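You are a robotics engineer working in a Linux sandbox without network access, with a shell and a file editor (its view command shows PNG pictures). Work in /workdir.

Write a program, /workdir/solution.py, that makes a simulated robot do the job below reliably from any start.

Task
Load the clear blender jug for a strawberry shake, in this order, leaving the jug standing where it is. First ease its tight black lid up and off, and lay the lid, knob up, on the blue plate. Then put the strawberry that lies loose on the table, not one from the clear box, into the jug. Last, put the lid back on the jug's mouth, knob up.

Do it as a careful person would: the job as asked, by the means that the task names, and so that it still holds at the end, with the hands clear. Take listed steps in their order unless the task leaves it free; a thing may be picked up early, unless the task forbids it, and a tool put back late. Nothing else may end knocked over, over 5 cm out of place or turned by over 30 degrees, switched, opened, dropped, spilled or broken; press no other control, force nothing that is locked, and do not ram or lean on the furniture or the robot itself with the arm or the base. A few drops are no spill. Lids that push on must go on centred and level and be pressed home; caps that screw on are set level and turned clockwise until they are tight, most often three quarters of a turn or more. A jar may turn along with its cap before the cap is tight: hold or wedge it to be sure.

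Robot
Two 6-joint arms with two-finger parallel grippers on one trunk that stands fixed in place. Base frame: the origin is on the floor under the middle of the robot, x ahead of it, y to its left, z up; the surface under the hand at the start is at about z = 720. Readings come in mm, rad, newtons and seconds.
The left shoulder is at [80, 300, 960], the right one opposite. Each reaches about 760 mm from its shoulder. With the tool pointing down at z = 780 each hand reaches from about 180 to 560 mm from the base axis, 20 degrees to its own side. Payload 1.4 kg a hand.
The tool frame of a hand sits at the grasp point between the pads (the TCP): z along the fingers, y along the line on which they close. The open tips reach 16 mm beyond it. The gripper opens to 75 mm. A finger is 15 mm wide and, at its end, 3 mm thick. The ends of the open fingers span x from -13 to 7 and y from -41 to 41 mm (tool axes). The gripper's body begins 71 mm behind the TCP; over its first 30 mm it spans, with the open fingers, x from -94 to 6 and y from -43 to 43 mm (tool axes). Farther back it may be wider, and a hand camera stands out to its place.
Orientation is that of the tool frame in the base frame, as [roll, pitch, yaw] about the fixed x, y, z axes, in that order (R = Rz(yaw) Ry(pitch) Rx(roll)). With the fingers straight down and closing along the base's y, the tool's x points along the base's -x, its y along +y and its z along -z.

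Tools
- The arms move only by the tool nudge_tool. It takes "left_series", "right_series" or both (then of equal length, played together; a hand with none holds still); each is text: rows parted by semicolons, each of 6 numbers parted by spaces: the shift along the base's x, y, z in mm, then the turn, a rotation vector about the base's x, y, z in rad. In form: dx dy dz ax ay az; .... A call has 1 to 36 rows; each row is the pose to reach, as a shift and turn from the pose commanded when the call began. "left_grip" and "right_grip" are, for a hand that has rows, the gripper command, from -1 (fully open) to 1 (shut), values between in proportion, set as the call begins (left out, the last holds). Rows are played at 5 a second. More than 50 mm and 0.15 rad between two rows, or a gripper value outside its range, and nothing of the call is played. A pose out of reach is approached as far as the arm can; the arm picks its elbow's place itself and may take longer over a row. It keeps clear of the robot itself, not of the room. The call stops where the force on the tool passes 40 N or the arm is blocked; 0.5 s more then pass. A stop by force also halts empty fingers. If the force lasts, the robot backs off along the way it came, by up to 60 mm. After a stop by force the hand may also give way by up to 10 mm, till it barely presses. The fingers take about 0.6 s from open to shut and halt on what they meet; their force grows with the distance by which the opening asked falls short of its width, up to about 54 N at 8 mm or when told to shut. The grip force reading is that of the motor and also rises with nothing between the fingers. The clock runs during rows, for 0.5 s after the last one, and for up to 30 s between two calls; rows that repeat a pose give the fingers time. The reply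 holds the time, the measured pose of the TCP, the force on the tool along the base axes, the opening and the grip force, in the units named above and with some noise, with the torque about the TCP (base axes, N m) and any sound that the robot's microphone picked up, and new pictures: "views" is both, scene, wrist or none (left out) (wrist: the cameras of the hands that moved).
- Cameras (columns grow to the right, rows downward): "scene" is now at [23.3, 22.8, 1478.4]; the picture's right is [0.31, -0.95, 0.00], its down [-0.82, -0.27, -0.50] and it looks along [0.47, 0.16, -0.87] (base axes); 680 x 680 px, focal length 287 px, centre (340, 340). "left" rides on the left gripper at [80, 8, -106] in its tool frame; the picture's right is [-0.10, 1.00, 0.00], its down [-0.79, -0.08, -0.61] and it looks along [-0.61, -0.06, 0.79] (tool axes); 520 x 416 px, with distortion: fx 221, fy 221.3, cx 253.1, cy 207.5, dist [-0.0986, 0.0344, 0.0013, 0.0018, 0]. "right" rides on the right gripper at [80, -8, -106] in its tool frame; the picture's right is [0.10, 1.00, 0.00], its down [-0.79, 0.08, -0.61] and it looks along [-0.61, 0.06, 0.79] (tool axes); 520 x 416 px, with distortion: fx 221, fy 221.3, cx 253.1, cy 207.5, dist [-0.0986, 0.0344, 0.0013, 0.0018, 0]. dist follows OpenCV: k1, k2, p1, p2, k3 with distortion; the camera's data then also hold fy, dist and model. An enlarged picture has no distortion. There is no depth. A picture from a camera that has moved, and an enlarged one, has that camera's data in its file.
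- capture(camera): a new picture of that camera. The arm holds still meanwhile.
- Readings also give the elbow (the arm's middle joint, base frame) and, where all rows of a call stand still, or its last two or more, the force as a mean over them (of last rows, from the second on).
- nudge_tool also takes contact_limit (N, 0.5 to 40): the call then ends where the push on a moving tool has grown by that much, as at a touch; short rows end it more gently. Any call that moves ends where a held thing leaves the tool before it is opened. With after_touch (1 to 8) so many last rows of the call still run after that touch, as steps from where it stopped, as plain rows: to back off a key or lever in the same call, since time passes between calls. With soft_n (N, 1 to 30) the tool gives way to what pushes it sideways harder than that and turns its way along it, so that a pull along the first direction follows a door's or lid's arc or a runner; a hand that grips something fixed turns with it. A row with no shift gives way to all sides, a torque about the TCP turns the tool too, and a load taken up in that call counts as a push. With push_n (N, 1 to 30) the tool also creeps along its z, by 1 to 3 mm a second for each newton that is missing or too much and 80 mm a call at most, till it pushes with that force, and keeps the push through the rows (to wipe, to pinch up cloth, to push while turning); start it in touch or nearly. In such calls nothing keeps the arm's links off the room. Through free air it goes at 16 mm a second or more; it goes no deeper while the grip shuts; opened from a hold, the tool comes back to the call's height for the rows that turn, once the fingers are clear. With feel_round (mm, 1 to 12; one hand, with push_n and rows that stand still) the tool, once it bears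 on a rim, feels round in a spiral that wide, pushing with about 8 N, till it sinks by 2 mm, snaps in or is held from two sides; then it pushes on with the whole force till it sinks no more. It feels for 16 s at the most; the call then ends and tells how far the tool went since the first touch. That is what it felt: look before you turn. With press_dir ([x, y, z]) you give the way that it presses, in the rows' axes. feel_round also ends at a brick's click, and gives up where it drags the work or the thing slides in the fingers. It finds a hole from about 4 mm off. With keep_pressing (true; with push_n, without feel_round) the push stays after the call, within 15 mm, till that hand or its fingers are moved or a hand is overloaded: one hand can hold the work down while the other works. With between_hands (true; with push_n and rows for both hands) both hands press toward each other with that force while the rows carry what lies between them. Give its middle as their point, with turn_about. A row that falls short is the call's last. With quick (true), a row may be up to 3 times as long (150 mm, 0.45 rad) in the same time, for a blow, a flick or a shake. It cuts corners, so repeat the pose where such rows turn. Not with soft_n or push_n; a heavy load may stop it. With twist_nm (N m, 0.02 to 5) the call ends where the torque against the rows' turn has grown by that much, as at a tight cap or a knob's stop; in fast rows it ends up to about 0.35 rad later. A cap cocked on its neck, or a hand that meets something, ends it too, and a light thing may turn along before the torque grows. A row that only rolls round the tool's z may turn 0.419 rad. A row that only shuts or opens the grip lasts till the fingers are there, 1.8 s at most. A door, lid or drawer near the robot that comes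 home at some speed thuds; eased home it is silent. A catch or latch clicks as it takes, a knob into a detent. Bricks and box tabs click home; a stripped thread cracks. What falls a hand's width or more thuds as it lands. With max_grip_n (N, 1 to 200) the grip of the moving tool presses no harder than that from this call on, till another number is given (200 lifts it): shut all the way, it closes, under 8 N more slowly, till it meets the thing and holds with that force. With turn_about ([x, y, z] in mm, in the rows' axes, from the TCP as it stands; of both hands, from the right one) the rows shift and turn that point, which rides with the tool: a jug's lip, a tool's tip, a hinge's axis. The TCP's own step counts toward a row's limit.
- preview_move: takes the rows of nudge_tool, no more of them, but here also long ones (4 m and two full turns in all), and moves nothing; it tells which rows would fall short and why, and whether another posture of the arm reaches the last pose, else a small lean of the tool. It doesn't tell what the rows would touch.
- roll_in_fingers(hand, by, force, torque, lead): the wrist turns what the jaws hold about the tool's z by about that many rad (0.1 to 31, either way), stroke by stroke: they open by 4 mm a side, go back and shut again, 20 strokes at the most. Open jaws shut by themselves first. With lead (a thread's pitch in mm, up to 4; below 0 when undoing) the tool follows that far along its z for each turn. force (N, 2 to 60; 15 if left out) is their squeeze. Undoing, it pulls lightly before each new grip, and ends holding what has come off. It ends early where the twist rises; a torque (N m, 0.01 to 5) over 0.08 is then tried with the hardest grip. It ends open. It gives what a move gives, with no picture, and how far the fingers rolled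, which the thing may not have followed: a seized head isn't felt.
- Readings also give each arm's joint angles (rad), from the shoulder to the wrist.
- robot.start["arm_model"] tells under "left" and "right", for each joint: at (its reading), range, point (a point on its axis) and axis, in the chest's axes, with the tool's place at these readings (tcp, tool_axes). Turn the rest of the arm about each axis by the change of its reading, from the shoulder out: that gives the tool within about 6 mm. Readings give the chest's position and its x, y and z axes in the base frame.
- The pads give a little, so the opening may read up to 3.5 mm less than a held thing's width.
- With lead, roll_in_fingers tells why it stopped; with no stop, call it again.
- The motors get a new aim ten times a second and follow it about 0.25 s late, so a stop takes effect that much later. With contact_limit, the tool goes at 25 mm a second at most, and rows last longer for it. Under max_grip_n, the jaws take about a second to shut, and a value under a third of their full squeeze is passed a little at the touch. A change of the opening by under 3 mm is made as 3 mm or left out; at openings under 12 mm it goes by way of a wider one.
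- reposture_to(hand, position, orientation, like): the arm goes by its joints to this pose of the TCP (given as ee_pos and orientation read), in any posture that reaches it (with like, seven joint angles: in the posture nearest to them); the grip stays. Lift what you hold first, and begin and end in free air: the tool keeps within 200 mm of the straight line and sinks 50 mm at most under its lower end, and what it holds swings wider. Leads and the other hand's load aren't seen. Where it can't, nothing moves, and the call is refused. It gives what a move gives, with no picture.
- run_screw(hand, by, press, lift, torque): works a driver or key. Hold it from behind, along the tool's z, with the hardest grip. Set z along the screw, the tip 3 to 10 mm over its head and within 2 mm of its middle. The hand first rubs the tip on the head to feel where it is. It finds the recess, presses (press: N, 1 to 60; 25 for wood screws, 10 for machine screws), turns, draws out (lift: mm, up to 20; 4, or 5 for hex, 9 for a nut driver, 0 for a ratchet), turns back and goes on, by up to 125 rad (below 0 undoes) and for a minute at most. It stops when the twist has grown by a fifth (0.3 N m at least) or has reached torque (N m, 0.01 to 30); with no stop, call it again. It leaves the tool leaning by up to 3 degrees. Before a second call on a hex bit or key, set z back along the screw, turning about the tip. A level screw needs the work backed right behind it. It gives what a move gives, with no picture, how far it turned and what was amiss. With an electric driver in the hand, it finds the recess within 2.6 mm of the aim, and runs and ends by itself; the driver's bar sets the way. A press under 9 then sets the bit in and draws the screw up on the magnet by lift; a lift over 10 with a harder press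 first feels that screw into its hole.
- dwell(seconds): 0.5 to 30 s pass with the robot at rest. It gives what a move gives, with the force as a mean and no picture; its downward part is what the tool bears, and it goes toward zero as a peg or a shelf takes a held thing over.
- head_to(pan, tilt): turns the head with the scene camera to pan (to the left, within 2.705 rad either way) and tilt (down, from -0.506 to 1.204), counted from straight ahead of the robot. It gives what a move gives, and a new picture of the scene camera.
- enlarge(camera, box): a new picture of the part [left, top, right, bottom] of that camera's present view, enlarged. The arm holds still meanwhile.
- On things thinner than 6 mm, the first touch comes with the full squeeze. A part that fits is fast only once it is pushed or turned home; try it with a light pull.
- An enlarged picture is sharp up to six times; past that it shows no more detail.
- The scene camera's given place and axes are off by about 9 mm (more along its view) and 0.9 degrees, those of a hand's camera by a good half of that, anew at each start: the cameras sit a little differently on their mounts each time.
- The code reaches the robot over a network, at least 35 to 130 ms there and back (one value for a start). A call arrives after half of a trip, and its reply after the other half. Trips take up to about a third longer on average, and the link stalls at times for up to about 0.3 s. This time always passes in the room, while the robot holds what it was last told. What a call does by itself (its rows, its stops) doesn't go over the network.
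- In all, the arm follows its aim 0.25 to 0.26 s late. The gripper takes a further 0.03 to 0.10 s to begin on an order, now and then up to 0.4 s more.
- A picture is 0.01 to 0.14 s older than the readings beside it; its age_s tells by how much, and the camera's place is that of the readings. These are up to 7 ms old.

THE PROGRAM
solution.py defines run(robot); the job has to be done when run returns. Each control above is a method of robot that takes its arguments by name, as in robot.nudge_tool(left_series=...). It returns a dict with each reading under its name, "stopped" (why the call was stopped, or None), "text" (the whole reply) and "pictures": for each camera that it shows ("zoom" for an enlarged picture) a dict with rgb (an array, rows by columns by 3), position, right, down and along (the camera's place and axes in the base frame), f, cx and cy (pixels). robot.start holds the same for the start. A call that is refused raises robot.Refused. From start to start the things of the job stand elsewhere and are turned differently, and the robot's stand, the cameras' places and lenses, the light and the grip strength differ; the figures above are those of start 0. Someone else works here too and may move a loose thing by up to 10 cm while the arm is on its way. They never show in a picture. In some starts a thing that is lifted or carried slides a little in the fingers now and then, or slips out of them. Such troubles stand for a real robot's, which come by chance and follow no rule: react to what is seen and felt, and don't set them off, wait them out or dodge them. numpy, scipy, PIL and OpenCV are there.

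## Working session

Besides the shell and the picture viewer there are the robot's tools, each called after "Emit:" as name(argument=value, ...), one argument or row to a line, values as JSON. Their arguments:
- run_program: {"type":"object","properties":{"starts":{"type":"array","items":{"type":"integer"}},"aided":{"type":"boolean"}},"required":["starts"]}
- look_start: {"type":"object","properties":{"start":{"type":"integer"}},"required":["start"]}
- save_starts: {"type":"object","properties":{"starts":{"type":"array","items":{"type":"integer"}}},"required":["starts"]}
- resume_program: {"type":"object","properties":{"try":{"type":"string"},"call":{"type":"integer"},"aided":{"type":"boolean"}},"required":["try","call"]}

Start 0 reads:
t: 0.0
left_ee_pos: [399.9, 297.1, 885.8]
left_orientation: [-3.135, 0.012, 3.131]
left_wrist_force: [0.4, -0.5, -0.7]
left_torque: [0.03, 0.01, 0.01]
left_gripper_width: 75.0
left_gripper_force: 0.0
left_joint angles: [0.005, 0.466, 0.0, 1.623, 1.04, 1.564, -0.005]
left_elbow: [198.1, 299.1, 1195.9]
right_ee_pos: [397.9, -299.9, 884.6]
right_orientation: [3.136, 0.003, -3.138]
right_wrist_force: [-0.1, -0.4, 0.8]
right_torque: [0.01, 0.02, 0.03]
right_gripper_width: 75.0
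right_gripper_force: 0.1
right_joint angles: [-0.002, 0.466, 0.0, 1.628, 1.044, 1.566, -0.005]
right_elbow: [199.0, -299.9, 1196.1]
chest position: [-0.1, -0.0, 960.0]
chest axes: [[1.0, 0.0, 0.0], [0.0, 1.0, 0.0], [0.0, 0.0, 1.0]]
head pan, tilt: [0.318, 1.049]
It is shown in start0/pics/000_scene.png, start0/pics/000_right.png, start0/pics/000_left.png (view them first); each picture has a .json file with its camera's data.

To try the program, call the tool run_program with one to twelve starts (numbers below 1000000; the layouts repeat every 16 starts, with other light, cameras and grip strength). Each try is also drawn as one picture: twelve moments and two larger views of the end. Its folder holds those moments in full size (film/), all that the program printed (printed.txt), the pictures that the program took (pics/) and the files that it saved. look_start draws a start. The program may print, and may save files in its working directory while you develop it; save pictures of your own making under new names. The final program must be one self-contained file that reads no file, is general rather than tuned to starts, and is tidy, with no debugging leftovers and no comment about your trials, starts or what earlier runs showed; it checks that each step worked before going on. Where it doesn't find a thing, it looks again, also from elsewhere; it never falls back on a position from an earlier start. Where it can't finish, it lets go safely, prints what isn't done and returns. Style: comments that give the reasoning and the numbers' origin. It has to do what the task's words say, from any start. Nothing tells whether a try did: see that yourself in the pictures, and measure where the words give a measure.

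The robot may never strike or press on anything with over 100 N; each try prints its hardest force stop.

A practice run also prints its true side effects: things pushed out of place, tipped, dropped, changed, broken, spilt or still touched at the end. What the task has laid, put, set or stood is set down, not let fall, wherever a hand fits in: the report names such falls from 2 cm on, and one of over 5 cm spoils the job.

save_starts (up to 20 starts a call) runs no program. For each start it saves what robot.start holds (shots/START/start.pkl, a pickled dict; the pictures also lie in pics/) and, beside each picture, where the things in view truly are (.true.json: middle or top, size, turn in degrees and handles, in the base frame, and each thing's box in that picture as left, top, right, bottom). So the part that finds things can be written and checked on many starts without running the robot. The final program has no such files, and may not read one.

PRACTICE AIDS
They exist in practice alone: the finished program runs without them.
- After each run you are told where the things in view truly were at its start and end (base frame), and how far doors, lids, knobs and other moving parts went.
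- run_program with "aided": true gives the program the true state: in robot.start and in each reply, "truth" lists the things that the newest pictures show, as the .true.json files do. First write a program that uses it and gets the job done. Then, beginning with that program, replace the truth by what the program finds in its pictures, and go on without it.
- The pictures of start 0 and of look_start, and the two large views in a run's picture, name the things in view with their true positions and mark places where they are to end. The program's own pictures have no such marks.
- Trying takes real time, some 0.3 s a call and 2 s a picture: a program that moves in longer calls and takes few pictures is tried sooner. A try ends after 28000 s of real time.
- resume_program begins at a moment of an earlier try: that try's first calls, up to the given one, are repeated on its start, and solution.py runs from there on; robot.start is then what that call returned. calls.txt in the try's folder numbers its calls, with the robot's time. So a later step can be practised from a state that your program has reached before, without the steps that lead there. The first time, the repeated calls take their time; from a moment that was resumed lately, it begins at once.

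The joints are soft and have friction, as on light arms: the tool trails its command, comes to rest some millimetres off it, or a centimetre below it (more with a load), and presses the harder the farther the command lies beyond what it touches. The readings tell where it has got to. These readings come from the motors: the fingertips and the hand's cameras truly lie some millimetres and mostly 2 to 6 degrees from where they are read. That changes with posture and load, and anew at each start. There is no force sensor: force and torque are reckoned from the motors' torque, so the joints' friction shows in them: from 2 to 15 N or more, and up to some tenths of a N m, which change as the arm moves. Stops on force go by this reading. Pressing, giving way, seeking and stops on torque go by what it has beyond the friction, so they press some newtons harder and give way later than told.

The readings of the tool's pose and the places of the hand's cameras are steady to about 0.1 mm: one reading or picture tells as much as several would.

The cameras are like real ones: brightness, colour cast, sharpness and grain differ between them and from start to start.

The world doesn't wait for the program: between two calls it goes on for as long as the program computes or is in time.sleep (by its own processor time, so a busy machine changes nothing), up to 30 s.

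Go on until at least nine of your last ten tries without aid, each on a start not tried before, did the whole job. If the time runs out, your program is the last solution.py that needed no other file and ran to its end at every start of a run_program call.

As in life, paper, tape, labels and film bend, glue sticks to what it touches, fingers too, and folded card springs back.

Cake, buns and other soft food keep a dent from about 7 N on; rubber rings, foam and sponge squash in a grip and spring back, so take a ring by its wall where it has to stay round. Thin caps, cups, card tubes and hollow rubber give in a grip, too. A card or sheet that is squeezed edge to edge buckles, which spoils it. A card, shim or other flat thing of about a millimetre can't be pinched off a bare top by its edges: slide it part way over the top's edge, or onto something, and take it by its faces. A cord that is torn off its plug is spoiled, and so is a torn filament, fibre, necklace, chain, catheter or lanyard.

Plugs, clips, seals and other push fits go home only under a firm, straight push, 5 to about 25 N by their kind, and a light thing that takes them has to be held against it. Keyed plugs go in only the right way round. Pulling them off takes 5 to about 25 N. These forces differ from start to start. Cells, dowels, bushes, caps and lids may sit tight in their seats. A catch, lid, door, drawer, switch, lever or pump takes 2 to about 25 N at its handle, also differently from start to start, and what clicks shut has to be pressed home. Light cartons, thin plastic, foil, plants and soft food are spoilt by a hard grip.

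```bash
cd /workdir; ls -laR . | head -50; cat start0/pics/*.json; python3 -V; nproc; free -g
```

```text
.:
total 16
drwxr-xr-x  4 agent agent 4096 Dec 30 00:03 .
drwxr-xr-x 22 root  root  4096 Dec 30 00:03 ..
drwxr-xr-x  2 agent agent 4096 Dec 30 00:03 pics
drwxr-xr-x  3 agent agent 4096 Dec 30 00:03 start0

./pics:
total 8
drwxr-xr-x 2 agent agent 4096 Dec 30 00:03 .
drwxr-xr-x 4 agent agent 4096 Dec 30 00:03 ..

./start0:
total 12
drwxr-xr-x 3 agent agent 4096 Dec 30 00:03 .
drwxr-xr-x 4 agent agent 4096 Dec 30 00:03 ..
drwxr-xr-x 2 agent agent 4096 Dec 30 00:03 pics

./start0/pics:
total 1376
drwxr-xr-x 2 agent agent   4096 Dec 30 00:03 .
drwxr-xr-x 3 agent agent   4096 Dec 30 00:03 ..
-rw-r--r-- 1 agent agent    274 Jan  1  1970 000_left.json
-rw-r--r-- 1 agent agent 299103 Jan  1  1970 000_left.png
-rw-r--r-- 1 agent agent    274 Jan  1  1970 000_right.json
-rw-r--r-- 1 agent agent 345880 Jan  1  1970 000_right.png
-rw-r--r-- 1 agent agent    194 Jan  1  1970 000_scene.json
-rw-r--r-- 1 agent agent 736769 Jan  1  1970 000_scene.png
{"position": [319.2, 306.3, 991.1], "right": [0.1075, 0.9942, -0.0059], "down": [0.7779, -0.0804, 0.6233], "along": [0.6192, -0.0716, -0.782], "f": 221.0, "cx": 253.1, "cy": 207.5, "fy": 221.3, "dist": [-0.0986, 0.0344, 0.0013, 0.0018, 0], "model": "radial", "age_s": 0.042}{"position": [318.2, -308.6, 990.2], "right": [-0.1009, 0.9949, 0.0058], "down": [0.7836, 0.0759, 0.6167], "along": [0.6131, 0.0668, -0.7872], "f": 221.0, "cx": 253.1, "cy": 207.5, "fy": 221.3, "dist": [-0.0986, 0.0344, 0.0013, 0.0018, 0], "model": "radial", "age_s": 0.045}{"position": [23.3, 22.8, 1478.4], "right": [0.3126, -0.9499, 0.0], "down": [-0.8232, -0.2709, -0.4989], "along": [0.4739, 0.1559, -0.8666], "f": 287.1, "cx": 340.0, "cy": 340.0, "age_s": 0.036}Python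 3.13.15
2
               total        used        free      shared  buff/cache   available
Mem:               3           0           3           0           0           3
Swap:              0           0           0
```

View /workdir/start0/pics/000_scene.png

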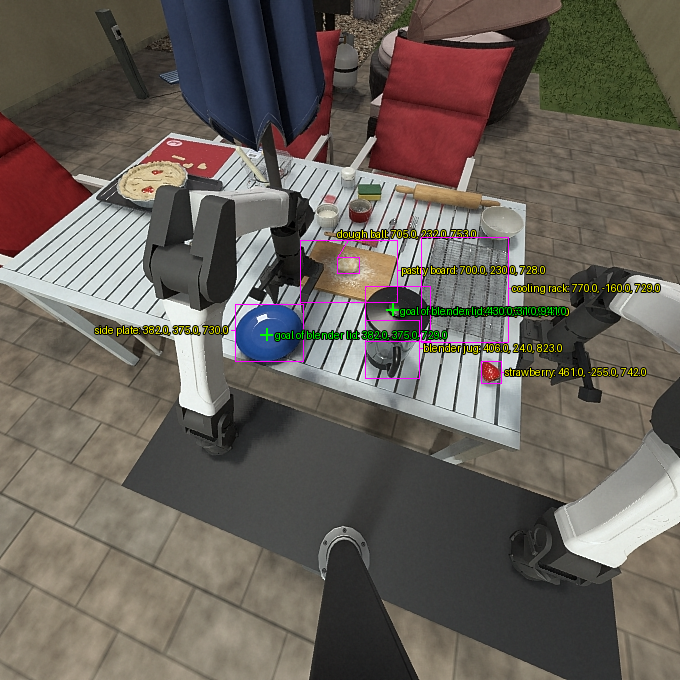

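View /workdir/start0/pics/000_right.png

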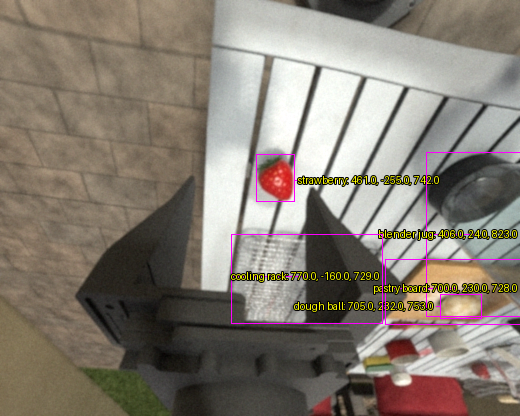

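View /workdir/start0/pics/000_left.png

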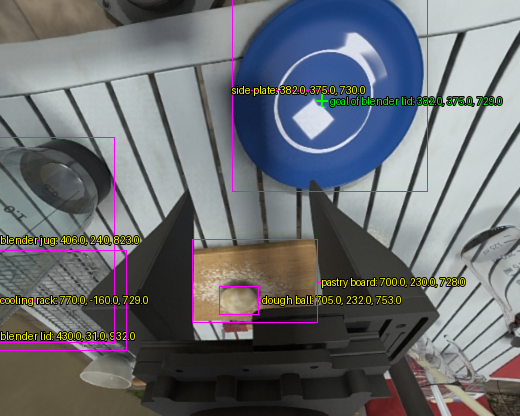

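Emit:
save_starts(
  starts=[0,1,2,3,4,5,6,7,8,9,10,11,12,13,14,15],
)

```text
shots/0: start.pkl, pics/000_scene.true.json, pics/000_right.true.json, pics/000_left.true.json
shots/1: start.pkl, pics/000_scene.true.json, pics/000_right.true.json, pics/000_left.true.json
shots/2: start.pkl, pics/000_scene.true.json, pics/000_right.true.json, pics/000_left.true.json
shots/3: start.pkl, pics/000_scene.true.json, pics/000_right.true.json, pics/000_left.true.json
shots/4: start.pkl, pics/000_scene.true.json, pics/000_right.true.json, pics/000_left.true.json
shots/5: start.pkl, pics/000_scene.true.json, pics/000_right.true.json, pics/000_left.true.json
shots/6: start.pkl, pics/000_scene.true.json, pics/000_right.true.json, pics/000_left.true.json
shots/7: start.pkl, pics/000_scene.true.json, pics/000_right.true.json, pics/000_left.true.json
shots/8: start.pkl, pics/000_scene.true.json, pics/000_right.true.json, pics/000_left.true.json
shots/9: start.pkl, pics/000_scene.true.json, pics/000_right.true.json, pics/000_left.true.json
shots/10: start.pkl, pics/000_scene.true.json, pics/000_right.true.json, pics/000_left.true.json
shots/11: start.pkl, pics/000_scene.true.json, pics/000_right.true.json, pics/000_left.true.json
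shots/12: start.pkl, pics/000_scene.true.json, pics/000_right.true.json, pics/000_left.true.json
shots/13: start.pkl, pics/000_scene.true.json, pics/000_right.true.json, pics/000_left.true.json
shots/14: start.pkl, pics/000_scene.true.json, pics/000_right.true.json, pics/000_left.true.json
shots/15: start.pkl, pics/000_scene.true.json, pics/000_right.true.json, pics/000_left.true.json
```

```bash
cd /workdir; ls -R shots/0; cat shots/0/pics/000_scene.true.json; echo; python3 -c "
import pickle,pprint
d=pickle.load(open('shots/0/start.pkl','rb'))
for k,v in d.items():
    if k=='pictures':
        for c,p in v.items():
            print(c,{a:(b if a!='rgb' else b.shape) for a,b in p.items()})
    else: print(k,v)
"
```

```text
shots/0:
pics
start.pkl

shots/0/pics:
000_left.json
000_left.png
000_left.true.json
000_right.json
000_right.png
000_right.true.json
000_scene.json
000_scene.png
000_scene.true.json
{"time_s": 0.0, "things": [{"name": "blender lid", "centre": [430.0, 31.0, 932.0], "size": [148.0, 144.0, 39.0], "yaw": -164.0, "tilt": 0, "foot_top_z": [913.0, 952.0], "handles": [[430.0, 31.0, 946.0]], "box": [365, 286, 430, 341]}, {"name": "side plate", "centre": [382.0, 375.0, 730.0], "size": [200.0, 197.0, 20.0], "yaw": -49.0, "tilt": 0, "foot_top_z": [720.0, 740.0], "box": [235, 304, 303, 361]}, {"name": "strawberry", "centre": [461.0, -255.0, 742.0], "size": [55.0, 46.0, 43.0], "yaw": -140.0, "tilt": 0, "foot_top_z": [720.0, 763.0], "box": [481, 361, 501, 383]}, {"name": "blender jug", "centre": [406.0, 24.0, 823.0], "size": [190.0, 136.0, 205.0], "yaw": -164.0, "tilt": 0, "foot_top_z": [720.0, 925.0], "handles": [[326.0, 1.0, 847.0]], "box": [365, 320, 419, 378]}, {"name": "dough ball", "centre": [705.0, 232.0, 753.0], "corners": [[731.0, 205.0, 756.0], [720.0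, 265.0, 746.0], [669.0, 243.0, 755.0], [693.0, 198.0, 760.0]], "top_z": 774.0, "box": [337, 257, 359, 273]}, {"name": "pastry board", "centre": [700.0, 230.0, 728.0], "size": [300.0, 220.0, 16.0], "yaw": -88.0, "tilt": 0, "foot_top_z": [720.0, 736.0], "box": [300, 240, 397, 302]}, {"name": "cooling rack", "centre": [770.0, -160.0, 729.0], "size": [400.0, 260.0, 18.0], "yaw": 0.0, "tilt": 0, "foot_top_z": [720.0, 738.0], "box": [421, 237, 508, 342]}]}
stopped None
text t: 0.0
left_ee_pos: [399.9, 297.1, 885.8]
left_orientation: [-3.135, 0.012, 3.131]
left_wrist_force: [0.4, -0.5, -0.7]
left_torque: [0.03, 0.01, 0.01]
left_gripper_width: 75.0
left_gripper_force: 0.0
left_joint angles: [0.005, 0.466, 0.0, 1.623, 1.04, 1.564, -0.005]
left_elbow: [198.1, 299.1, 1195.9]
right_ee_pos: [397.9, -299.9, 884.6]
right_orientation: [3.136, 0.003, -3.138]
right_wrist_force: [-0.1, -0.4, 0.8]
right_torque: [0.01, 0.02, 0.03]
right_gripper_width: 75.0
right_gripper_force: 0.1
right_joint angles: [-0.002, 0.466, 0.0, 1.628, 1.044, 1.566, -0.005]
right_elbow: [199.0, -299.9, 1196.1]
chest position: [-0.1, -0.0, 960.0]
chest axes: [[1.0, 0.0, 0.0], [0.0, 1.0, 0.0], [0.0, 0.0, 1.0]]
head pan, tilt: [0.318, 1.049]
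t 0.0
left_ee_pos [399.9, 297.1, 885.8]
left_orientation [-3.135, 0.012, 3.131]
left_wrist_force [0.4, -0.5, -0.7]
left_torque [0.03, 0.01, 0.01]
left_gripper_width 75.0
left_gripper_force 0.0
left_joint angles [0.005, 0.466, 0.0, 1.623, 1.04, 1.564, -0.005]
left_elbow [198.1, 299.1, 1195.9]
right_ee_pos [397.9, -299.9, 884.6]
right_orientation [3.136, 0.003, -3.138]
right_wrist_force [-0.1, -0.4, 0.8]
right_torque [0.01, 0.02, 0.03]
right_gripper_width 75.0
right_gripper_force 0.1
right_joint angles [-0.002, 0.466, 0.0, 1.628, 1.044, 1.566, -0.005]
right_elbow [199.0, -299.9, 1196.1]
chest position [-0.1, -0.0, 960.0]
chest axes [[1.0, 0.0, 0.0], [0.0, 1.0, 0.0], [0.0, 0.0, 1.0]]
head pan, tilt [0.318, 1.049]
scene {'position': array([  23.3,   22.8, 1478.4]), 'right': array([ 0.3126, -0.9499,  0.    ]), 'down': array([-0.8232, -0.2709, -0.4989]), 'along': array([ 0.4739,  0.1559, -0.8666]), 'f': 287.1, 'cx': 340.0, 'cy': 340.0, 'age_s': 0.036, 'rgb': (680, 680, 3)}
right {'position': array([ 318.2, -308.6,  990.2]), 'right': array([-0.1009,  0.9949,  0.0058]), 'down': array([0.7836, 0.0759, 0.6167]), 'along': array([ 0.6131,  0.0668, -0.7872]), 'f': 221.0, 'cx': 253.1, 'cy': 207.5, 'fy': 221.3, 'dist': array([-0.0986,  0.0344,  0.0013,  0.0018,  0.    ]), 'model': 'radial', 'age_s': 0.045, 'rgb': (416, 520, 3)}
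left {'position': array([319.2, 306.3, 991.1]), 'right': array([ 0.1075,  0.9942, -0.0059]), 'down': array([ 0.7779, -0.0804,  0.6233]), 'along': array([ 0.6192, -0.0716, -0.782 ]), 'f': 221.0, 'cx': 253.1, 'cy': 207.5, 'fy': 221.3, 'dist': array([-0.0986,  0.0344,  0.0013,  0.0018,  0.    ]), 'model': 'radial', 'age_s': 0.042, 'rgb': (416, 520, 3)}
arm_model {'left': {'at': [0.00489, 0.46513, 0.0, 1.62368, 1.04004, 1.56294, -0.00524], 'range': [[-2.58309, 3.01942], [-1.53589, 2.05949], [0.0, 0.0], [0.03491, 3.05433], [-1.53589, 1.53589], [0.03491, 3.10669], [-2.05949, 2.05949]], 'point': [[60.0, 300.0, -40.9], [80.0, 299.9, 0.0], [80.0, 299.9, 0.0], [198.4, 299.3, 235.9], [441.0, 298.1, 166.7], [481.4, 298.0, 93.2], [442.4, 297.9, 57.5]], 'axis': [[0.0, 0.0, -1.0], [0.0048, 1.0, 0.0], [0.0, 0.0, 0.0], [0.0048, 1.0, 0.0], [0.0048, 1.0, 0.0], [0.9999, -0.0048, 0.0127], [-0.0126, 0.0078, 0.9999]], 'slides': [False, False, False, False, False, False, False], 'tcp': [400.0, 297.3, -74.1], 'tool_axes': [[-0.9999, 0.0101, -0.0127], [0.0102, 0.9999, -0.0077], [0.0126, -0.0078, -0.9999]]}, 'right': {'at': [-0.00157, 0.4667, 0.0, 1.62787, 1.04301, 1.56486, -0.00471], 'range': [[-2.58309, 3.01942], [-1.53589, 2.05949], [0.0, 0.0], [0.03491, 3.05433], [-1.53589, 1.53589], [0.03491, 3.10669], [-2.05949, 2.05949]], 'point': [[60.0, -300.0, -40.9], [80.0, -300.0, 0.0], [80.0, -300.0, 0.0], [198.8, -300.2, 235.8], [440.9, -300.5, 165.2], [480.7, -300.6, 91.4], [441.4, -300.4, 55.9]], 'axis': [[0.0, 0.0, 1.0], [0.0015, 1.0, 0.0], [0.0, 0.0, 0.0], [0.0015, 1.0, 0.0], [0.0015, 1.0, 0.0], [-1.0, 0.0015, -0.0041], [0.0041, 0.006, -1.0]], 'slides': [False, False, False, False, False, False, False], 'tcp': [397.9, -299.7, -75.3], 'tool_axes': [[-1.0, -0.0033, -0.0041], [-0.0033, 1.0, 0.0059],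 [0.0041, 0.006, -1.0]]}}
```

```bash
cd /workdir; python3 -c "
import json
for s in range(16):
    d=json.load(open(f'shots/{s}/pics/000_scene.true.json'))
    print(s)
    for t in (d if isinstance(d,list) else d.get('things',d)):
        print('   ',t)
"
```

```text
0
    {'name': 'blender lid', 'centre': [430.0, 31.0, 932.0], 'size': [148.0, 144.0, 39.0], 'yaw': -164.0, 'tilt': 0, 'foot_top_z': [913.0, 952.0], 'handles': [[430.0, 31.0, 946.0]], 'box': [365, 286, 430, 341]}
    {'name': 'side plate', 'centre': [382.0, 375.0, 730.0], 'size': [200.0, 197.0, 20.0], 'yaw': -49.0, 'tilt': 0, 'foot_top_z': [720.0, 740.0], 'box': [235, 304, 303, 361]}
    {'name': 'strawberry', 'centre': [461.0, -255.0, 742.0], 'size': [55.0, 46.0, 43.0], 'yaw': -140.0, 'tilt': 0, 'foot_top_z': [720.0, 763.0], 'box': [481, 361, 501, 383]}
    {'name': 'blender jug', 'centre': [406.0, 24.0, 823.0], 'size': [190.0, 136.0, 205.0], 'yaw': -164.0, 'tilt': 0, 'foot_top_z': [720.0, 925.0], 'handles': [[326.0, 1.0, 847.0]], 'box': [365, 320, 419, 378]}
    {'name': 'dough ball', 'centre': [705.0, 232.0, 753.0], 'corners': [[731.0, 205.0, 756.0], [720.0, 265.0, 746.0], [669.0, 243.0, 755.0], [693.0, 198.0, 760.0]], 'top_z': 774.0, 'box': [337, 257, 359, 273]}
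    {'name': 'pastry board', 'centre': [700.0, 230.0, 728.0], 'size': [300.0, 220.0, 16.0], 'yaw': -88.0, 'tilt': 0, 'foot_top_z': [720.0, 736.0], 'box': [300, 240, 397, 302]}
    {'name': 'cooling rack', 'centre': [770.0, -160.0, 729.0], 'size': [400.0, 260.0, 18.0], 'yaw': 0.0, 'tilt': 0, 'foot_top_z': [720.0, 738.0], 'box': [421, 237, 508, 342]}
1
    {'name': 'blender lid', 'centre': [518.0, 47.0, 932.0], 'size': [148.0, 144.0, 39.0], 'yaw': 112.0, 'tilt': 0, 'foot_top_z': [913.0, 952.0], 'handles': [[518.0, 47.0, 946.0]], 'box': [342, 271, 396, 314]}
    {'name': 'side plate', 'centre': [487.0, 416.0, 730.0], 'size': [200.0, 197.0, 20.0], 'yaw': 113.0, 'tilt': 0, 'foot_top_z': [720.0, 740.0], 'box': [227, 299, 283, 340]}
    {'name': 'strawberry', 'centre': [615.0, -133.0, 742.0], 'size': [55.0, 46.0, 43.0], 'yaw': 8.0, 'tilt': 0, 'foot_top_z': [720.0, 763.0], 'box': [412, 308, 426, 323]}
    {'name': 'blender jug', 'centre': [509.0, 70.0, 823.0], 'size': [190.0, 136.0, 205.0], 'yaw': 112.0, 'tilt': 0, 'foot_top_z': [720.0, 925.0], 'handles': [[477.0, 147.0, 847.0]], 'box': [327, 299, 391, 346]}
    {'name': 'dough ball', 'centre': [805.0, 282.0, 753.0], 'corners': [[831.0, 255.0, 756.0], [820.0, 315.0, 746.0], [769.0, 293.0, 755.0], [793.0, 248.0, 760.0]], 'top_z': 774.0, 'box': [309, 252, 328, 265]}
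    {'name': 'pastry board', 'centre': [800.0, 280.0, 728.0], 'size': [300.0, 220.0, 16.0], 'yaw': -88.0, 'tilt': 0, 'foot_top_z': [720.0, 736.0], 'box': [280, 240, 360, 289]}
2
    {'name': 'blender lid', 'centre': [630.0, 50.0, 932.0], 'size': [148.0, 144.0, 39.0], 'yaw': -90.0, 'tilt': 0, 'foot_top_z': [913.0, 952.0], 'handles': [[630.0, 50.0, 946.0]], 'box': [339, 245, 394, 287]}
    {'name': 'side plate', 'centre': [529.0, 426.0, 730.0], 'size': [200.0, 197.0, 20.0], 'yaw': 124.0, 'tilt': 0, 'foot_top_z': [720.0, 740.0], 'box': [207, 303, 269, 348]}
    {'name': 'strawberry', 'centre': [520.0, -188.0, 742.0], 'size': [55.0, 46.0, 43.0], 'yaw': 99.0, 'tilt': 0, 'foot_top_z': [720.0, 763.0], 'box': [428, 340, 450, 356]}
    {'name': 'blender jug', 'centre': [630.0, 25.0, 823.0], 'size': [190.0, 136.0, 205.0], 'yaw': -90.0, 'tilt': 0, 'foot_top_z': [720.0, 925.0], 'handles': [[630.0, -58.0, 847.0]], 'box': [341, 273, 407, 327]}
    {'name': 'dough ball', 'centre': [805.0, 282.0, 753.0], 'corners': [[831.0, 255.0, 756.0], [820.0, 315.0, 746.0], [769.0, 293.0, 755.0], [793.0, 248.0, 760.0]], 'top_z': 774.0, 'box': [293, 255, 315, 270]}
    {'name': 'pastry board', 'centre': [800.0, 280.0, 728.0], 'size': [300.0, 220.0, 16.0], 'yaw': -88.0, 'tilt': 0, 'foot_top_z': [720.0, 736.0], 'box': [260, 244, 347, 296]}
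3
    {'name': 'blender lid', 'centre': [489.0, -50.0, 932.0], 'size': [148.0, 144.0, 39.0], 'yaw': -171.0, 'tilt': 0, 'foot_top_z': [913.0, 952.0], 'handles': [[489.0, -50.0, 946.0]], 'box': [311, 292, 365, 335]}
    {'name': 'side plate', 'centre': [401.0, 171.0, 730.0], 'size': [200.0, 197.0, 20.0], 'yaw': -92.0, 'tilt': 0, 'foot_top_z': [720.0, 740.0], 'box': [238, 351, 303, 410]}
    {'name': 'strawberry', 'centre': [544.0, -235.0, 742.0], 'size': [55.0, 46.0, 43.0], 'yaw': 26.0, 'tilt': 0, 'foot_top_z': [720.0, 763.0], 'box': [381, 323, 396, 337]}
    {'name': 'blender jug', 'centre': [464.0, -54.0, 823.0], 'size': [190.0, 136.0, 205.0], 'yaw': -171.0, 'tilt': 0, 'foot_top_z': [720.0, 925.0], 'handles': [[382.0, -66.0, 847.0]], 'box': [315, 325, 362, 368]}
    {'name': 'dough ball', 'centre': [755.0, 182.0, 753.0], 'corners': [[781.0, 155.0, 756.0], [770.0, 215.0, 746.0], [719.0, 193.0, 755.0], [743.0, 148.0, 760.0]], 'top_z': 774.0, 'box': [262, 286, 282, 302]}
    {'name': 'pastry board', 'centre': [750.0, 180.0, 728.0], 'size': [300.0, 220.0, 16.0], 'yaw': -88.0, 'tilt': 0, 'foot_top_z': [720.0, 736.0], 'box': [232, 275, 313, 326]}
    {'name': 'glass measuring jug', 'centre': [665.0, 643.0, 779.0], 'size': [155.0, 112.0, 118.0], 'yaw': -33.0, 'tilt': 0, 'foot_top_z': [720.0, 838.0], 'box': [114, 306, 163, 337]}
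4
    {'name': 'blender lid', 'centre': [479.0, -52.0, 932.0], 'size': [148.0, 144.0, 39.0], 'yaw': 179.0, 'tilt': 0, 'foot_top_z': [913.0, 952.0], 'handles': [[479.0, -52.0, 946.0]], 'box': [337, 274, 393, 319]}
    {'name': 'side plate', 'centre': [438.0, 142.0, 730.0], 'size': [200.0, 197.0, 20.0], 'yaw': 86.0, 'tilt': 0, 'foot_top_z': [720.0, 740.0], 'box': [269, 316, 331, 370]}
    {'name': 'strawberry', 'centre': [544.0, -308.0, 742.0], 'size': [55.0, 46.0, 43.0], 'yaw': 131.0, 'tilt': 0, 'foot_top_z': [720.0, 763.0], 'box': [426, 312, 441, 328]}
    {'name': 'blender jug', 'centre': [454.0, -51.0, 823.0], 'size': [190.0, 136.0, 205.0], 'yaw': 179.0, 'tilt': 0, 'foot_top_z': [720.0, 925.0], 'handles': [[371.0, -49.0, 847.0]], 'box': [340, 307, 388, 354]}
    {'name': 'dough ball', 'centre': [755.0, 232.0, 753.0], 'corners': [[781.0, 205.0, 756.0], [770.0, 265.0, 746.0], [719.0, 243.0, 755.0], [743.0, 198.0, 760.0]], 'top_z': 774.0, 'box': [276, 260, 296, 275]}
    {'name': 'pastry board', 'centre': [750.0, 230.0, 728.0], 'size': [300.0, 220.0, 16.0], 'yaw': -88.0, 'tilt': 0, 'foot_top_z': [720.0, 736.0], 'box': [246, 251, 327, 296]}
5
    {'name': 'blender lid', 'centre': [580.0, 0.0, 932.0], 'size': [148.0, 144.0, 39.0], 'yaw': -90.0, 'tilt': 0, 'foot_top_z': [913.0, 952.0], 'handles': [[580.0, 0.0, 946.0]], 'box': [399, 230, 473, 286]}
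    {'name': 'side plate', 'centre': [435.0, 322.0, 730.0], 'size': [200.0, 197.0, 20.0], 'yaw': 54.0, 'tilt': 0, 'foot_top_z': [720.0, 740.0], 'box': [238, 293, 319, 361]}
    {'name': 'strawberry', 'centre': [422.0, -108.0, 742.0], 'size': [55.0, 46.0, 43.0], 'yaw': 147.0, 'tilt': 0, 'foot_top_z': [720.0, 763.0], 'box': [437, 366, 464, 391]}
    {'name': 'blender jug', 'centre': [580.0, -25.0, 823.0], 'size': [190.0, 136.0, 205.0], 'yaw': -90.0, 'tilt': 0, 'foot_top_z': [720.0, 925.0], 'handles': [[580.0, -108.0, 847.0]], 'box': [396, 265, 486, 332]}
    {'name': 'dough ball', 'centre': [755.0, 232.0, 753.0], 'corners': [[781.0, 205.0, 756.0], [770.0, 265.0, 746.0], [719.0, 243.0, 755.0], [743.0, 198.0, 760.0]], 'top_z': 774.0, 'box': [337, 231, 364, 250]}
    {'name': 'pastry board', 'centre': [750.0, 230.0, 728.0], 'size': [300.0, 220.0, 16.0], 'yaw': -88.0, 'tilt': 0, 'foot_top_z': [720.0, 736.0], 'box': [296, 213, 408, 288]}
6
    {'name': 'blender lid', 'centre': [414.0, -43.0, 932.0], 'size': [148.0, 144.0, 39.0], 'yaw': -27.0, 'tilt': 0, 'foot_top_z': [913.0, 952.0], 'handles': [[414.0, -43.0, 946.0]], 'box': [374, 266, 445, 326]}
    {'name': 'side plate', 'centre': [442.0, 332.0, 730.0], 'size': [200.0, 197.0, 20.0], 'yaw': 70.0, 'tilt': 0, 'foot_top_z': [720.0, 740.0], 'box': [229, 270, 300, 330]}
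    {'name': 'strawberry', 'centre': [414.0, -259.0, 742.0], 'size': [55.0, 46.0, 43.0], 'yaw': 38.0, 'tilt': 0, 'foot_top_z': [720.0, 763.0], 'box': [464, 341, 485, 361]}
    {'name': 'blender jug', 'centre': [436.0, -55.0, 823.0], 'size': [190.0, 136.0, 205.0], 'yaw': -28.0, 'tilt': 0, 'foot_top_z': [720.0, 925.0], 'handles': [[510.0, -93.0, 847.0]], 'box': [373, 272, 435, 356]}
    {'name': 'dough ball', 'centre': [705.0, 232.0, 753.0], 'corners': [[731.0, 205.0, 756.0], [720.0, 265.0, 746.0], [669.0, 243.0, 755.0], [693.0, 198.0, 760.0]], 'top_z': 774.0, 'box': [310, 225, 335, 243]}
    {'name': 'pastry board', 'centre': [700.0, 230.0, 728.0], 'size': [300.0, 220.0, 16.0], 'yaw': -88.0, 'tilt': 0, 'foot_top_z': [720.0, 736.0], 'box': [269, 208, 374, 277]}
    {'name': 'cooling rack', 'centre': [770.0, -160.0, 729.0], 'size': [400.0, 260.0, 18.0], 'yaw': 0.0, 'tilt': 0, 'foot_top_z': [720.0, 738.0], 'box': [402, 196, 492, 306]}
7
    {'name': 'blender lid', 'centre': [476.0, 27.0, 932.0], 'size': [148.0, 144.0, 39.0], 'yaw': -2.0, 'tilt': 0, 'foot_top_z': [913.0, 952.0], 'handles': [[476.0, 27.0, 946.0]], 'box': [369, 254, 444, 316]}
    {'name': 'side plate', 'centre': [463.0, 307.0, 730.0], 'size': [200.0, 197.0, 20.0], 'yaw': -32.0, 'tilt': 0, 'foot_top_z': [720.0, 740.0], 'box': [247, 280, 325, 344]}
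    {'name': 'strawberry', 'centre': [380.0, -167.0, 742.0], 'size': [55.0, 46.0, 43.0], 'yaw': -34.0, 'tilt': 0, 'foot_top_z': [720.0, 763.0], 'box': [460, 375, 484, 397]}
    {'name': 'blender jug', 'centre': [501.0, 26.0, 823.0], 'size': [190.0, 136.0, 205.0], 'yaw': -2.0, 'tilt': 0, 'foot_top_z': [720.0, 925.0], 'handles': [[584.0, 23.0, 847.0]], 'box': [370, 293, 434, 355]}
    {'name': 'dough ball', 'centre': [755.0, 232.0, 753.0], 'corners': [[781.0, 205.0, 756.0], [770.0, 265.0, 746.0], [719.0, 243.0, 755.0], [743.0, 198.0, 760.0]], 'top_z': 774.0, 'box': [333, 226, 359, 244]}
    {'name': 'pastry board', 'centre': [750.0, 230.0, 728.0], 'size': [300.0, 220.0, 16.0], 'yaw': -88.0, 'tilt': 0, 'foot_top_z': [720.0, 736.0], 'box': [294, 208, 402, 278]}
8
    {'name': 'blender lid', 'centre': [446.0, 7.0, 932.0], 'size': [148.0, 144.0, 39.0], 'yaw': -176.0, 'tilt': 0, 'foot_top_z': [913.0, 952.0], 'handles': [[446.0, 7.0, 946.0]], 'box': [327, 276, 393, 331]}
    {'name': 'side plate', 'centre': [443.0, 351.0, 730.0], 'size': [200.0, 197.0, 20.0], 'yaw': -175.0, 'tilt': 0, 'foot_top_z': [720.0, 740.0], 'box': [198, 305, 270, 365]}
    {'name': 'strawberry', 'centre': [507.0, -269.0, 742.0], 'size': [55.0, 46.0, 43.0], 'yaw': 27.0, 'tilt': 0, 'foot_top_z': [720.0, 763.0], 'box': [443, 322, 462, 340]}
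    {'name': 'blender jug', 'centre': [421.0, 5.0, 823.0], 'size': [190.0, 136.0, 205.0], 'yaw': -176.0, 'tilt': 0, 'foot_top_z': [720.0, 925.0], 'handles': [[338.0, -1.0, 847.0]], 'box': [330, 316, 386, 370]}
    {'name': 'dough ball', 'centre': [755.0, 232.0, 753.0], 'corners': [[781.0, 205.0, 756.0], [770.0, 265.0, 746.0], [719.0, 243.0, 755.0], [743.0, 198.0, 760.0]], 'top_z': 774.0, 'box': [283, 245, 306, 263]}
    {'name': 'pastry board', 'centre': [750.0, 230.0, 728.0], 'size': [300.0, 220.0, 16.0], 'yaw': -88.0, 'tilt': 0, 'foot_top_z': [720.0, 736.0], 'box': [248, 234, 342, 289]}
9
    {'name': 'blender lid', 'centre': [487.0, -119.0, 932.0], 'size': [148.0, 144.0, 39.0], 'yaw': -174.0, 'tilt': 0, 'foot_top_z': [913.0, 952.0], 'handles': [[487.0, -119.0, 946.0]], 'box': [364, 236, 426, 287]}
    {'name': 'side plate', 'centre': [491.0, 169.0, 730.0], 'size': [200.0, 197.0, 20.0], 'yaw': -157.0, 'tilt': 0, 'foot_top_z': [720.0, 740.0], 'box': [254, 274, 321, 330]}
    {'name': 'strawberry', 'centre': [462.0, -290.0, 742.0], 'size': [55.0, 46.0, 43.0], 'yaw': -171.0, 'tilt': 0, 'foot_top_z': [720.0, 763.0], 'box': [436, 302, 453, 323]}
    {'name': 'blender jug', 'centre': [462.0, -122.0, 823.0], 'size': [190.0, 136.0, 205.0], 'yaw': -174.0, 'tilt': 0, 'foot_top_z': [720.0, 925.0], 'handles': [[380.0, -130.0, 847.0]], 'box': [364, 271, 419, 326]}
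    {'name': 'dough ball', 'centre': [755.0, 182.0, 753.0], 'corners': [[781.0, 155.0, 756.0], [770.0, 215.0, 746.0], [719.0, 193.0, 755.0], [743.0, 148.0, 760.0]], 'top_z': 774.0, 'box': [279, 223, 302, 241]}
    {'name': 'pastry board', 'centre': [750.0, 180.0, 728.0], 'size': [300.0, 220.0, 16.0], 'yaw': -88.0, 'tilt': 0, 'foot_top_z': [720.0, 736.0], 'box': [244, 213, 337, 265]}
10
    {'name': 'blender lid', 'centre': [517.0, -90.0, 932.0], 'size': [148.0, 144.0, 39.0], 'yaw': 172.0, 'tilt': 0, 'foot_top_z': [913.0, 952.0], 'handles': [[517.0, -90.0, 946.0]], 'box': [364, 287, 429, 338]}
    {'name': 'side plate', 'centre': [476.0, 287.0, 730.0], 'size': [200.0, 197.0, 20.0], 'yaw': -155.0, 'tilt': 0, 'foot_top_z': [720.0, 740.0], 'box': [214, 329, 287, 390]}
    {'name': 'strawberry', 'centre': [474.0, -351.0, 742.0], 'size': [55.0, 46.0, 43.0], 'yaw': 37.0, 'tilt': 0, 'foot_top_z': [720.0, 763.0], 'box': [472, 364, 493, 383]}
    {'name': 'blender jug', 'centre': [492.0, -86.0, 823.0], 'size': [190.0, 136.0, 205.0], 'yaw': 172.0, 'tilt': 0, 'foot_top_z': [720.0, 925.0], 'handles': [[410.0, -75.0, 847.0]], 'box': [365, 320, 421, 378]}
    {'name': 'dough ball', 'centre': [755.0, 182.0, 753.0], 'corners': [[781.0, 155.0, 756.0], [770.0, 215.0, 746.0], [719.0, 193.0, 755.0], [743.0, 148.0, 760.0]], 'top_z': 774.0, 'box': [291, 277, 314, 295]}
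    {'name': 'pastry board', 'centre': [750.0, 180.0, 728.0], 'size': [300.0, 220.0, 16.0], 'yaw': -88.0, 'tilt': 0, 'foot_top_z': [720.0, 736.0], 'box': [252, 266, 350, 321]}
11
    {'name': 'blender lid', 'centre': [522.0, -53.0, 932.0], 'size': [148.0, 144.0, 39.0], 'yaw': -167.0, 'tilt': 0, 'foot_top_z': [913.0, 952.0], 'handles': [[522.0, -53.0, 946.0]], 'box': [394, 246, 453, 294]}
    {'name': 'side plate', 'centre': [482.0, 311.0, 730.0], 'size': [200.0, 197.0, 20.0], 'yaw': -180.0, 'tilt': 0, 'foot_top_z': [720.0, 740.0], 'box': [264, 268, 325, 318]}
    {'name': 'strawberry', 'centre': [559.0, -233.0, 742.0], 'size': [55.0, 46.0, 43.0], 'yaw': -154.0, 'tilt': 0, 'foot_top_z': [720.0, 763.0], 'box': [458, 305, 474, 324]}
    {'name': 'blender jug', 'centre': [498.0, -59.0, 823.0], 'size': [190.0, 136.0, 205.0], 'yaw': -167.0, 'tilt': 0, 'foot_top_z': [720.0, 925.0], 'handles': [[417.0, -77.0, 847.0]], 'box': [389, 273, 443, 330]}
    {'name': 'dough ball', 'centre': [805.0, 232.0, 753.0], 'corners': [[831.0, 205.0, 756.0], [820.0, 265.0, 746.0], [769.0, 243.0, 755.0], [793.0, 198.0, 760.0]], 'top_z': 774.0, 'box': [335, 219, 356, 234]}
    {'name': 'pastry board', 'centre': [800.0, 230.0, 728.0], 'size': [300.0, 220.0, 16.0], 'yaw': -88.0, 'tilt': 0, 'foot_top_z': [720.0, 736.0], 'box': [300, 205, 390, 263]}
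12
    {'name': 'blender lid', 'centre': [453.0, -8.0, 932.0], 'size': [148.0, 144.0, 39.0], 'yaw': -10.0, 'tilt': 0, 'foot_top_z': [913.0, 952.0], 'handles': [[453.0, -8.0, 946.0]], 'box': [337, 253, 401, 307]}
    {'name': 'side plate', 'centre': [518.0, 296.0, 730.0], 'size': [200.0, 197.0, 20.0], 'yaw': 93.0, 'tilt': 0, 'foot_top_z': [720.0, 740.0], 'box': [233, 266, 299, 321]}
    {'name': 'strawberry', 'centre': [547.0, -236.0, 742.0], 'size': [55.0, 46.0, 43.0], 'yaw': 92.0, 'tilt': 0, 'foot_top_z': [720.0, 763.0], 'box': [432, 291, 453, 306]}
    {'name': 'blender jug', 'centre': [478.0, -13.0, 823.0], 'size': [190.0, 136.0, 205.0], 'yaw': -10.0, 'tilt': 0, 'foot_top_z': [720.0, 925.0], 'handles': [[559.0, -27.0, 847.0]], 'box': [340, 253, 395, 339]}
    {'name': 'dough ball', 'centre': [755.0, 232.0, 753.0], 'corners': [[781.0, 205.0, 756.0], [770.0, 265.0, 746.0], [719.0, 243.0, 755.0], [743.0, 198.0, 760.0]], 'top_z': 774.0, 'box': [288, 225, 311, 242]}
    {'name': 'pastry board', 'centre': [750.0, 230.0, 728.0], 'size': [300.0, 220.0, 16.0], 'yaw': -88.0, 'tilt': 0, 'foot_top_z': [720.0, 736.0], 'box': [254, 214, 347, 269]}
13
    {'name': 'blender lid', 'centre': [557.0, 45.0, 932.0], 'size': [148.0, 144.0, 39.0], 'yaw': 101.0, 'tilt': 0, 'foot_top_z': [913.0, 952.0], 'handles': [[557.0, 45.0, 946.0]], 'box': [330, 258, 384, 299]}
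    {'name': 'side plate', 'centre': [543.0, 413.0, 730.0], 'size': [200.0, 197.0, 20.0], 'yaw': 99.0, 'tilt': 0, 'foot_top_z': [720.0, 740.0], 'box': [219, 295, 277, 333]}
    {'name': 'strawberry', 'centre': [509.0, -174.0, 742.0], 'size': [55.0, 46.0, 43.0], 'yaw': -26.0, 'tilt': 0, 'foot_top_z': [720.0, 763.0], 'box': [414, 327, 429, 343]}
    {'name': 'blender jug', 'centre': [552.0, 70.0, 823.0], 'size': [190.0, 136.0, 205.0], 'yaw': 100.0, 'tilt': 0, 'foot_top_z': [720.0, 925.0], 'handles': [[537.0, 151.0, 847.0]], 'box': [316, 283, 380, 334]}
    {'name': 'dough ball', 'centre': [805.0, 282.0, 753.0], 'corners': [[831.0, 255.0, 756.0], [820.0, 315.0, 746.0], [769.0, 293.0, 755.0], [793.0, 248.0, 760.0]], 'top_z': 774.0, 'box': [291, 250, 311, 265]}
    {'name': 'pastry board', 'centre': [800.0, 280.0, 728.0], 'size': [300.0, 220.0, 16.0], 'yaw': -88.0, 'tilt': 0, 'foot_top_z': [720.0, 736.0], 'box': [261, 240, 343, 288]}
14
    {'name': 'blender lid', 'centre': [482.0, -12.0, 932.0], 'size': [148.0, 144.0, 39.0], 'yaw': -93.0, 'tilt': 0, 'foot_top_z': [913.0, 952.0], 'handles': [[482.0, -12.0, 946.0]], 'box': [318, 270, 381, 321]}
    {'name': 'side plate', 'centre': [481.0, 291.0, 730.0], 'size': [200.0, 197.0, 20.0], 'yaw': 121.0, 'tilt': 0, 'foot_top_z': [720.0, 740.0], 'box': [208, 308, 278, 366]}
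    {'name': 'strawberry', 'centre': [503.0, -352.0, 742.0], 'size': [55.0, 46.0, 43.0], 'yaw': -127.0, 'tilt': 0, 'foot_top_z': [720.0, 763.0], 'box': [459, 324, 476, 341]}
    {'name': 'blender jug', 'centre': [481.0, -37.0, 823.0], 'size': [190.0, 136.0, 205.0], 'yaw': -93.0, 'tilt': 0, 'foot_top_z': [720.0, 925.0], 'handles': [[477.0, -120.0, 847.0]], 'box': [321, 300, 395, 355]}
    {'name': 'dough ball', 'centre': [755.0, 182.0, 753.0], 'corners': [[781.0, 155.0, 756.0], [770.0, 215.0, 746.0], [719.0, 193.0, 755.0], [743.0, 148.0, 760.0]], 'top_z': 774.0, 'box': [278, 256, 301, 274]}
    {'name': 'pastry board', 'centre': [750.0, 180.0, 728.0], 'size': [300.0, 220.0, 16.0], 'yaw': -88.0, 'tilt': 0, 'foot_top_z': [720.0, 736.0], 'box': [242, 246, 335, 298]}
15
    {'name': 'blender lid', 'centre': [496.0, 5.0, 932.0], 'size': [148.0, 144.0, 39.0], 'yaw': -120.0, 'tilt': 0, 'foot_top_z': [913.0, 952.0], 'handles': [[496.0, 5.0, 946.0]], 'box': [342, 319, 414, 377]}
    {'name': 'side plate', 'centre': [479.0, 232.0, 730.0], 'size': [200.0, 197.0, 20.0], 'yaw': 10.0, 'tilt': 0, 'foot_top_z': [720.0, 740.0], 'box': [241, 355, 321, 423]}
    {'name': 'strawberry', 'centre': [531.0, -216.0, 742.0], 'size': [55.0, 46.0, 43.0], 'yaw': 169.0, 'tilt': 0, 'foot_top_z': [720.0, 763.0], 'box': [450, 383, 470, 408]}
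    {'name': 'blender jug', 'centre': [483.0, -17.0, 823.0], 'size': [190.0, 136.0, 205.0], 'yaw': -120.0, 'tilt': 0, 'foot_top_z': [720.0, 925.0], 'handles': [[442.0, -88.0, 847.0]], 'box': [345, 359, 423, 416]}
    {'name': 'dough ball', 'centre': [755.0, 232.0, 753.0], 'corners': [[781.0, 205.0, 756.0], [770.0, 265.0, 746.0], [719.0, 243.0, 755.0], [743.0, 198.0, 760.0]], 'top_z': 774.0, 'box': [292, 299, 318, 317]}
    {'name': 'pastry board', 'centre': [750.0, 230.0, 728.0], 'size': [300.0, 220.0, 16.0], 'yaw': -88.0, 'tilt': 0, 'foot_top_z': [720.0, 736.0], 'box': [253, 285, 358, 347]}
```

```bash
cd /workdir; mkdir -p dev; cat > dev/mont.py <<'E'
import sys,cv2,numpy as np
def mont(ims,cols,out):
    h=max(i.shape[0] for i in ims);w=max(i.shape[1] for i in ims)
    rows=(len(ims)+cols-1)//cols
    M=np.zeros((rows*h,cols*w,3),np.uint8)
    for k,i in enumerate(ims):
        M[k//cols*h:k//cols*h+i.shape[0],k%cols*w:k%cols*w+i.shape[1]]=i
    cv2.imwrite(out,M)
if __name__=='__main__':
    mont([cv2.imread(f) for f in sys.argv[3:]],int(sys.argv[2]),sys.argv[1])
E
python3 - <<'E'
import sys; sys.path.insert(0,'/workdir/dev')
from mont import *
import pickle
for g in range(2):
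    ims=[]
    for s in range(g*8,g*8+8):
        d=pickle.load(open(f'/workdir/shots/{s}/start.pkl','rb'))
        im=d['pictures']['scene']['rgb'][140:460,130:570,::-1].copy()
        im=cv2.resize(im,None,fx=1.6,fy=1.6,interpolation=cv2.INTER_CUBIC)
        cv2.putText(im,str(s),(5,25),0,1,(0,255,255),2)
        ims.append(im)
        p=d['pictures']['scene']
        print(s,p['position'],p['f'],d['head pan, tilt'],d['left_ee_pos'],d['right_ee_pos'],d['chest position'])
    mont(ims[:4],2,f'/workdir/dev/m{2*g}.png');mont(ims[4:],2,f'/workdir/dev/m{2*g+1}.png')
E
```

```text
0 [  23.3   22.8 1478.4] 287.1 [0.318, 1.049] [399.9, 297.1, 885.8] [397.9, -299.9, 884.6] [-0.1, -0.0, 960.0]
1 [  26.6   16.5 1479.8] 260.4 [0.223, 1.028] [397.0, 297.8, 887.1] [395.3, -303.1, 885.5] [0.0, 0.1, 960.0]
2 [  30.6   13.1 1483.2] 302.5 [0.169, 0.984] [398.2, 300.9, 885.6] [397.6, -301.0, 884.6] [-0.1, 0.2, 960.0]
3 [  32.6   -7.4 1484.5] 259.4 [-0.094, 0.969] [396.9, 301.5, 885.1] [397.5, -300.7, 884.1] [0.1, -0.2, 960.0]
4 [  27.4    2.3 1478.8] 263.8 [0.031, 1.044] [397.5, 297.3, 885.2] [397.6, -301.8, 884.6] [0.1, 0.1, 959.9]
5 [  23.7   23.5 1479. ] 350.9 [0.325, 1.042] [397.4, 302.7, 886.0] [397.9, -302.4, 884.6] [0.0, -0.1, 959.9]
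6 [  19.5   15.9 1473.5] 309.4 [0.237, 1.117] [397.6, 302.7, 885.6] [398.1, -302.9, 884.8] [0.1, -0.1, 960.0]
7 [  22.5   21.5 1477.3] 343.5 [0.304, 1.063] [397.7, 301.0, 884.6] [399.0, -302.3, 884.0] [0.2, 0.0, 959.8]
8 [  25.6    7.2 1477.5] 306.0 [0.101, 1.061] [397.4, 300.0, 884.8] [394.3, -300.7, 884.2] [0.0, 0.1, 960.1]
9 [2.0200e+01 1.1000e+00 1.4726e+03] 290.6 [0.017, 1.133] [399.5, 298.8, 885.3] [397.3, -301.1, 884.3] [0.0, -0.3, 960.0]
10 [  33.1    7.1 1485.1] 314.4 [0.089, 0.96] [397.8, 299.8, 885.9] [397.2, -301.5, 884.5] [-0.1, 0.2, 960.0]
11 [  19.   20. 1474.] 270.2 [0.298, 1.11] [398.1, 297.0, 885.2] [397.3, -301.4, 884.2] [-0.1, -0.1, 959.9]
12 [  20.2    8.7 1472.9] 296.4 [0.131, 1.126] [397.1, 300.7, 885.3] [398.0, -302.2, 884.8] [-0.1, -0.2, 960.0]
13 [  27.4   11.7 1479.7] 268.0 [0.159, 1.03] [399.0, 298.5, 884.9] [397.8, -297.6, 884.3] [-0.0, -0.0, 960.0]
14 [2.8700e+01 1.0000e+00 1.4801e+03] 296.9 [0.014, 1.026] [399.0, 298.3, 889.6] [398.0, -302.1, 887.4] [-0.3, 0.1, 960.1]
15 [  37.2   13.8 1491.1] 343.9 [0.166, 0.887] [398.1, 300.8, 885.2] [394.6, -302.6, 884.4] [0.1, -0.1, 959.9]
```

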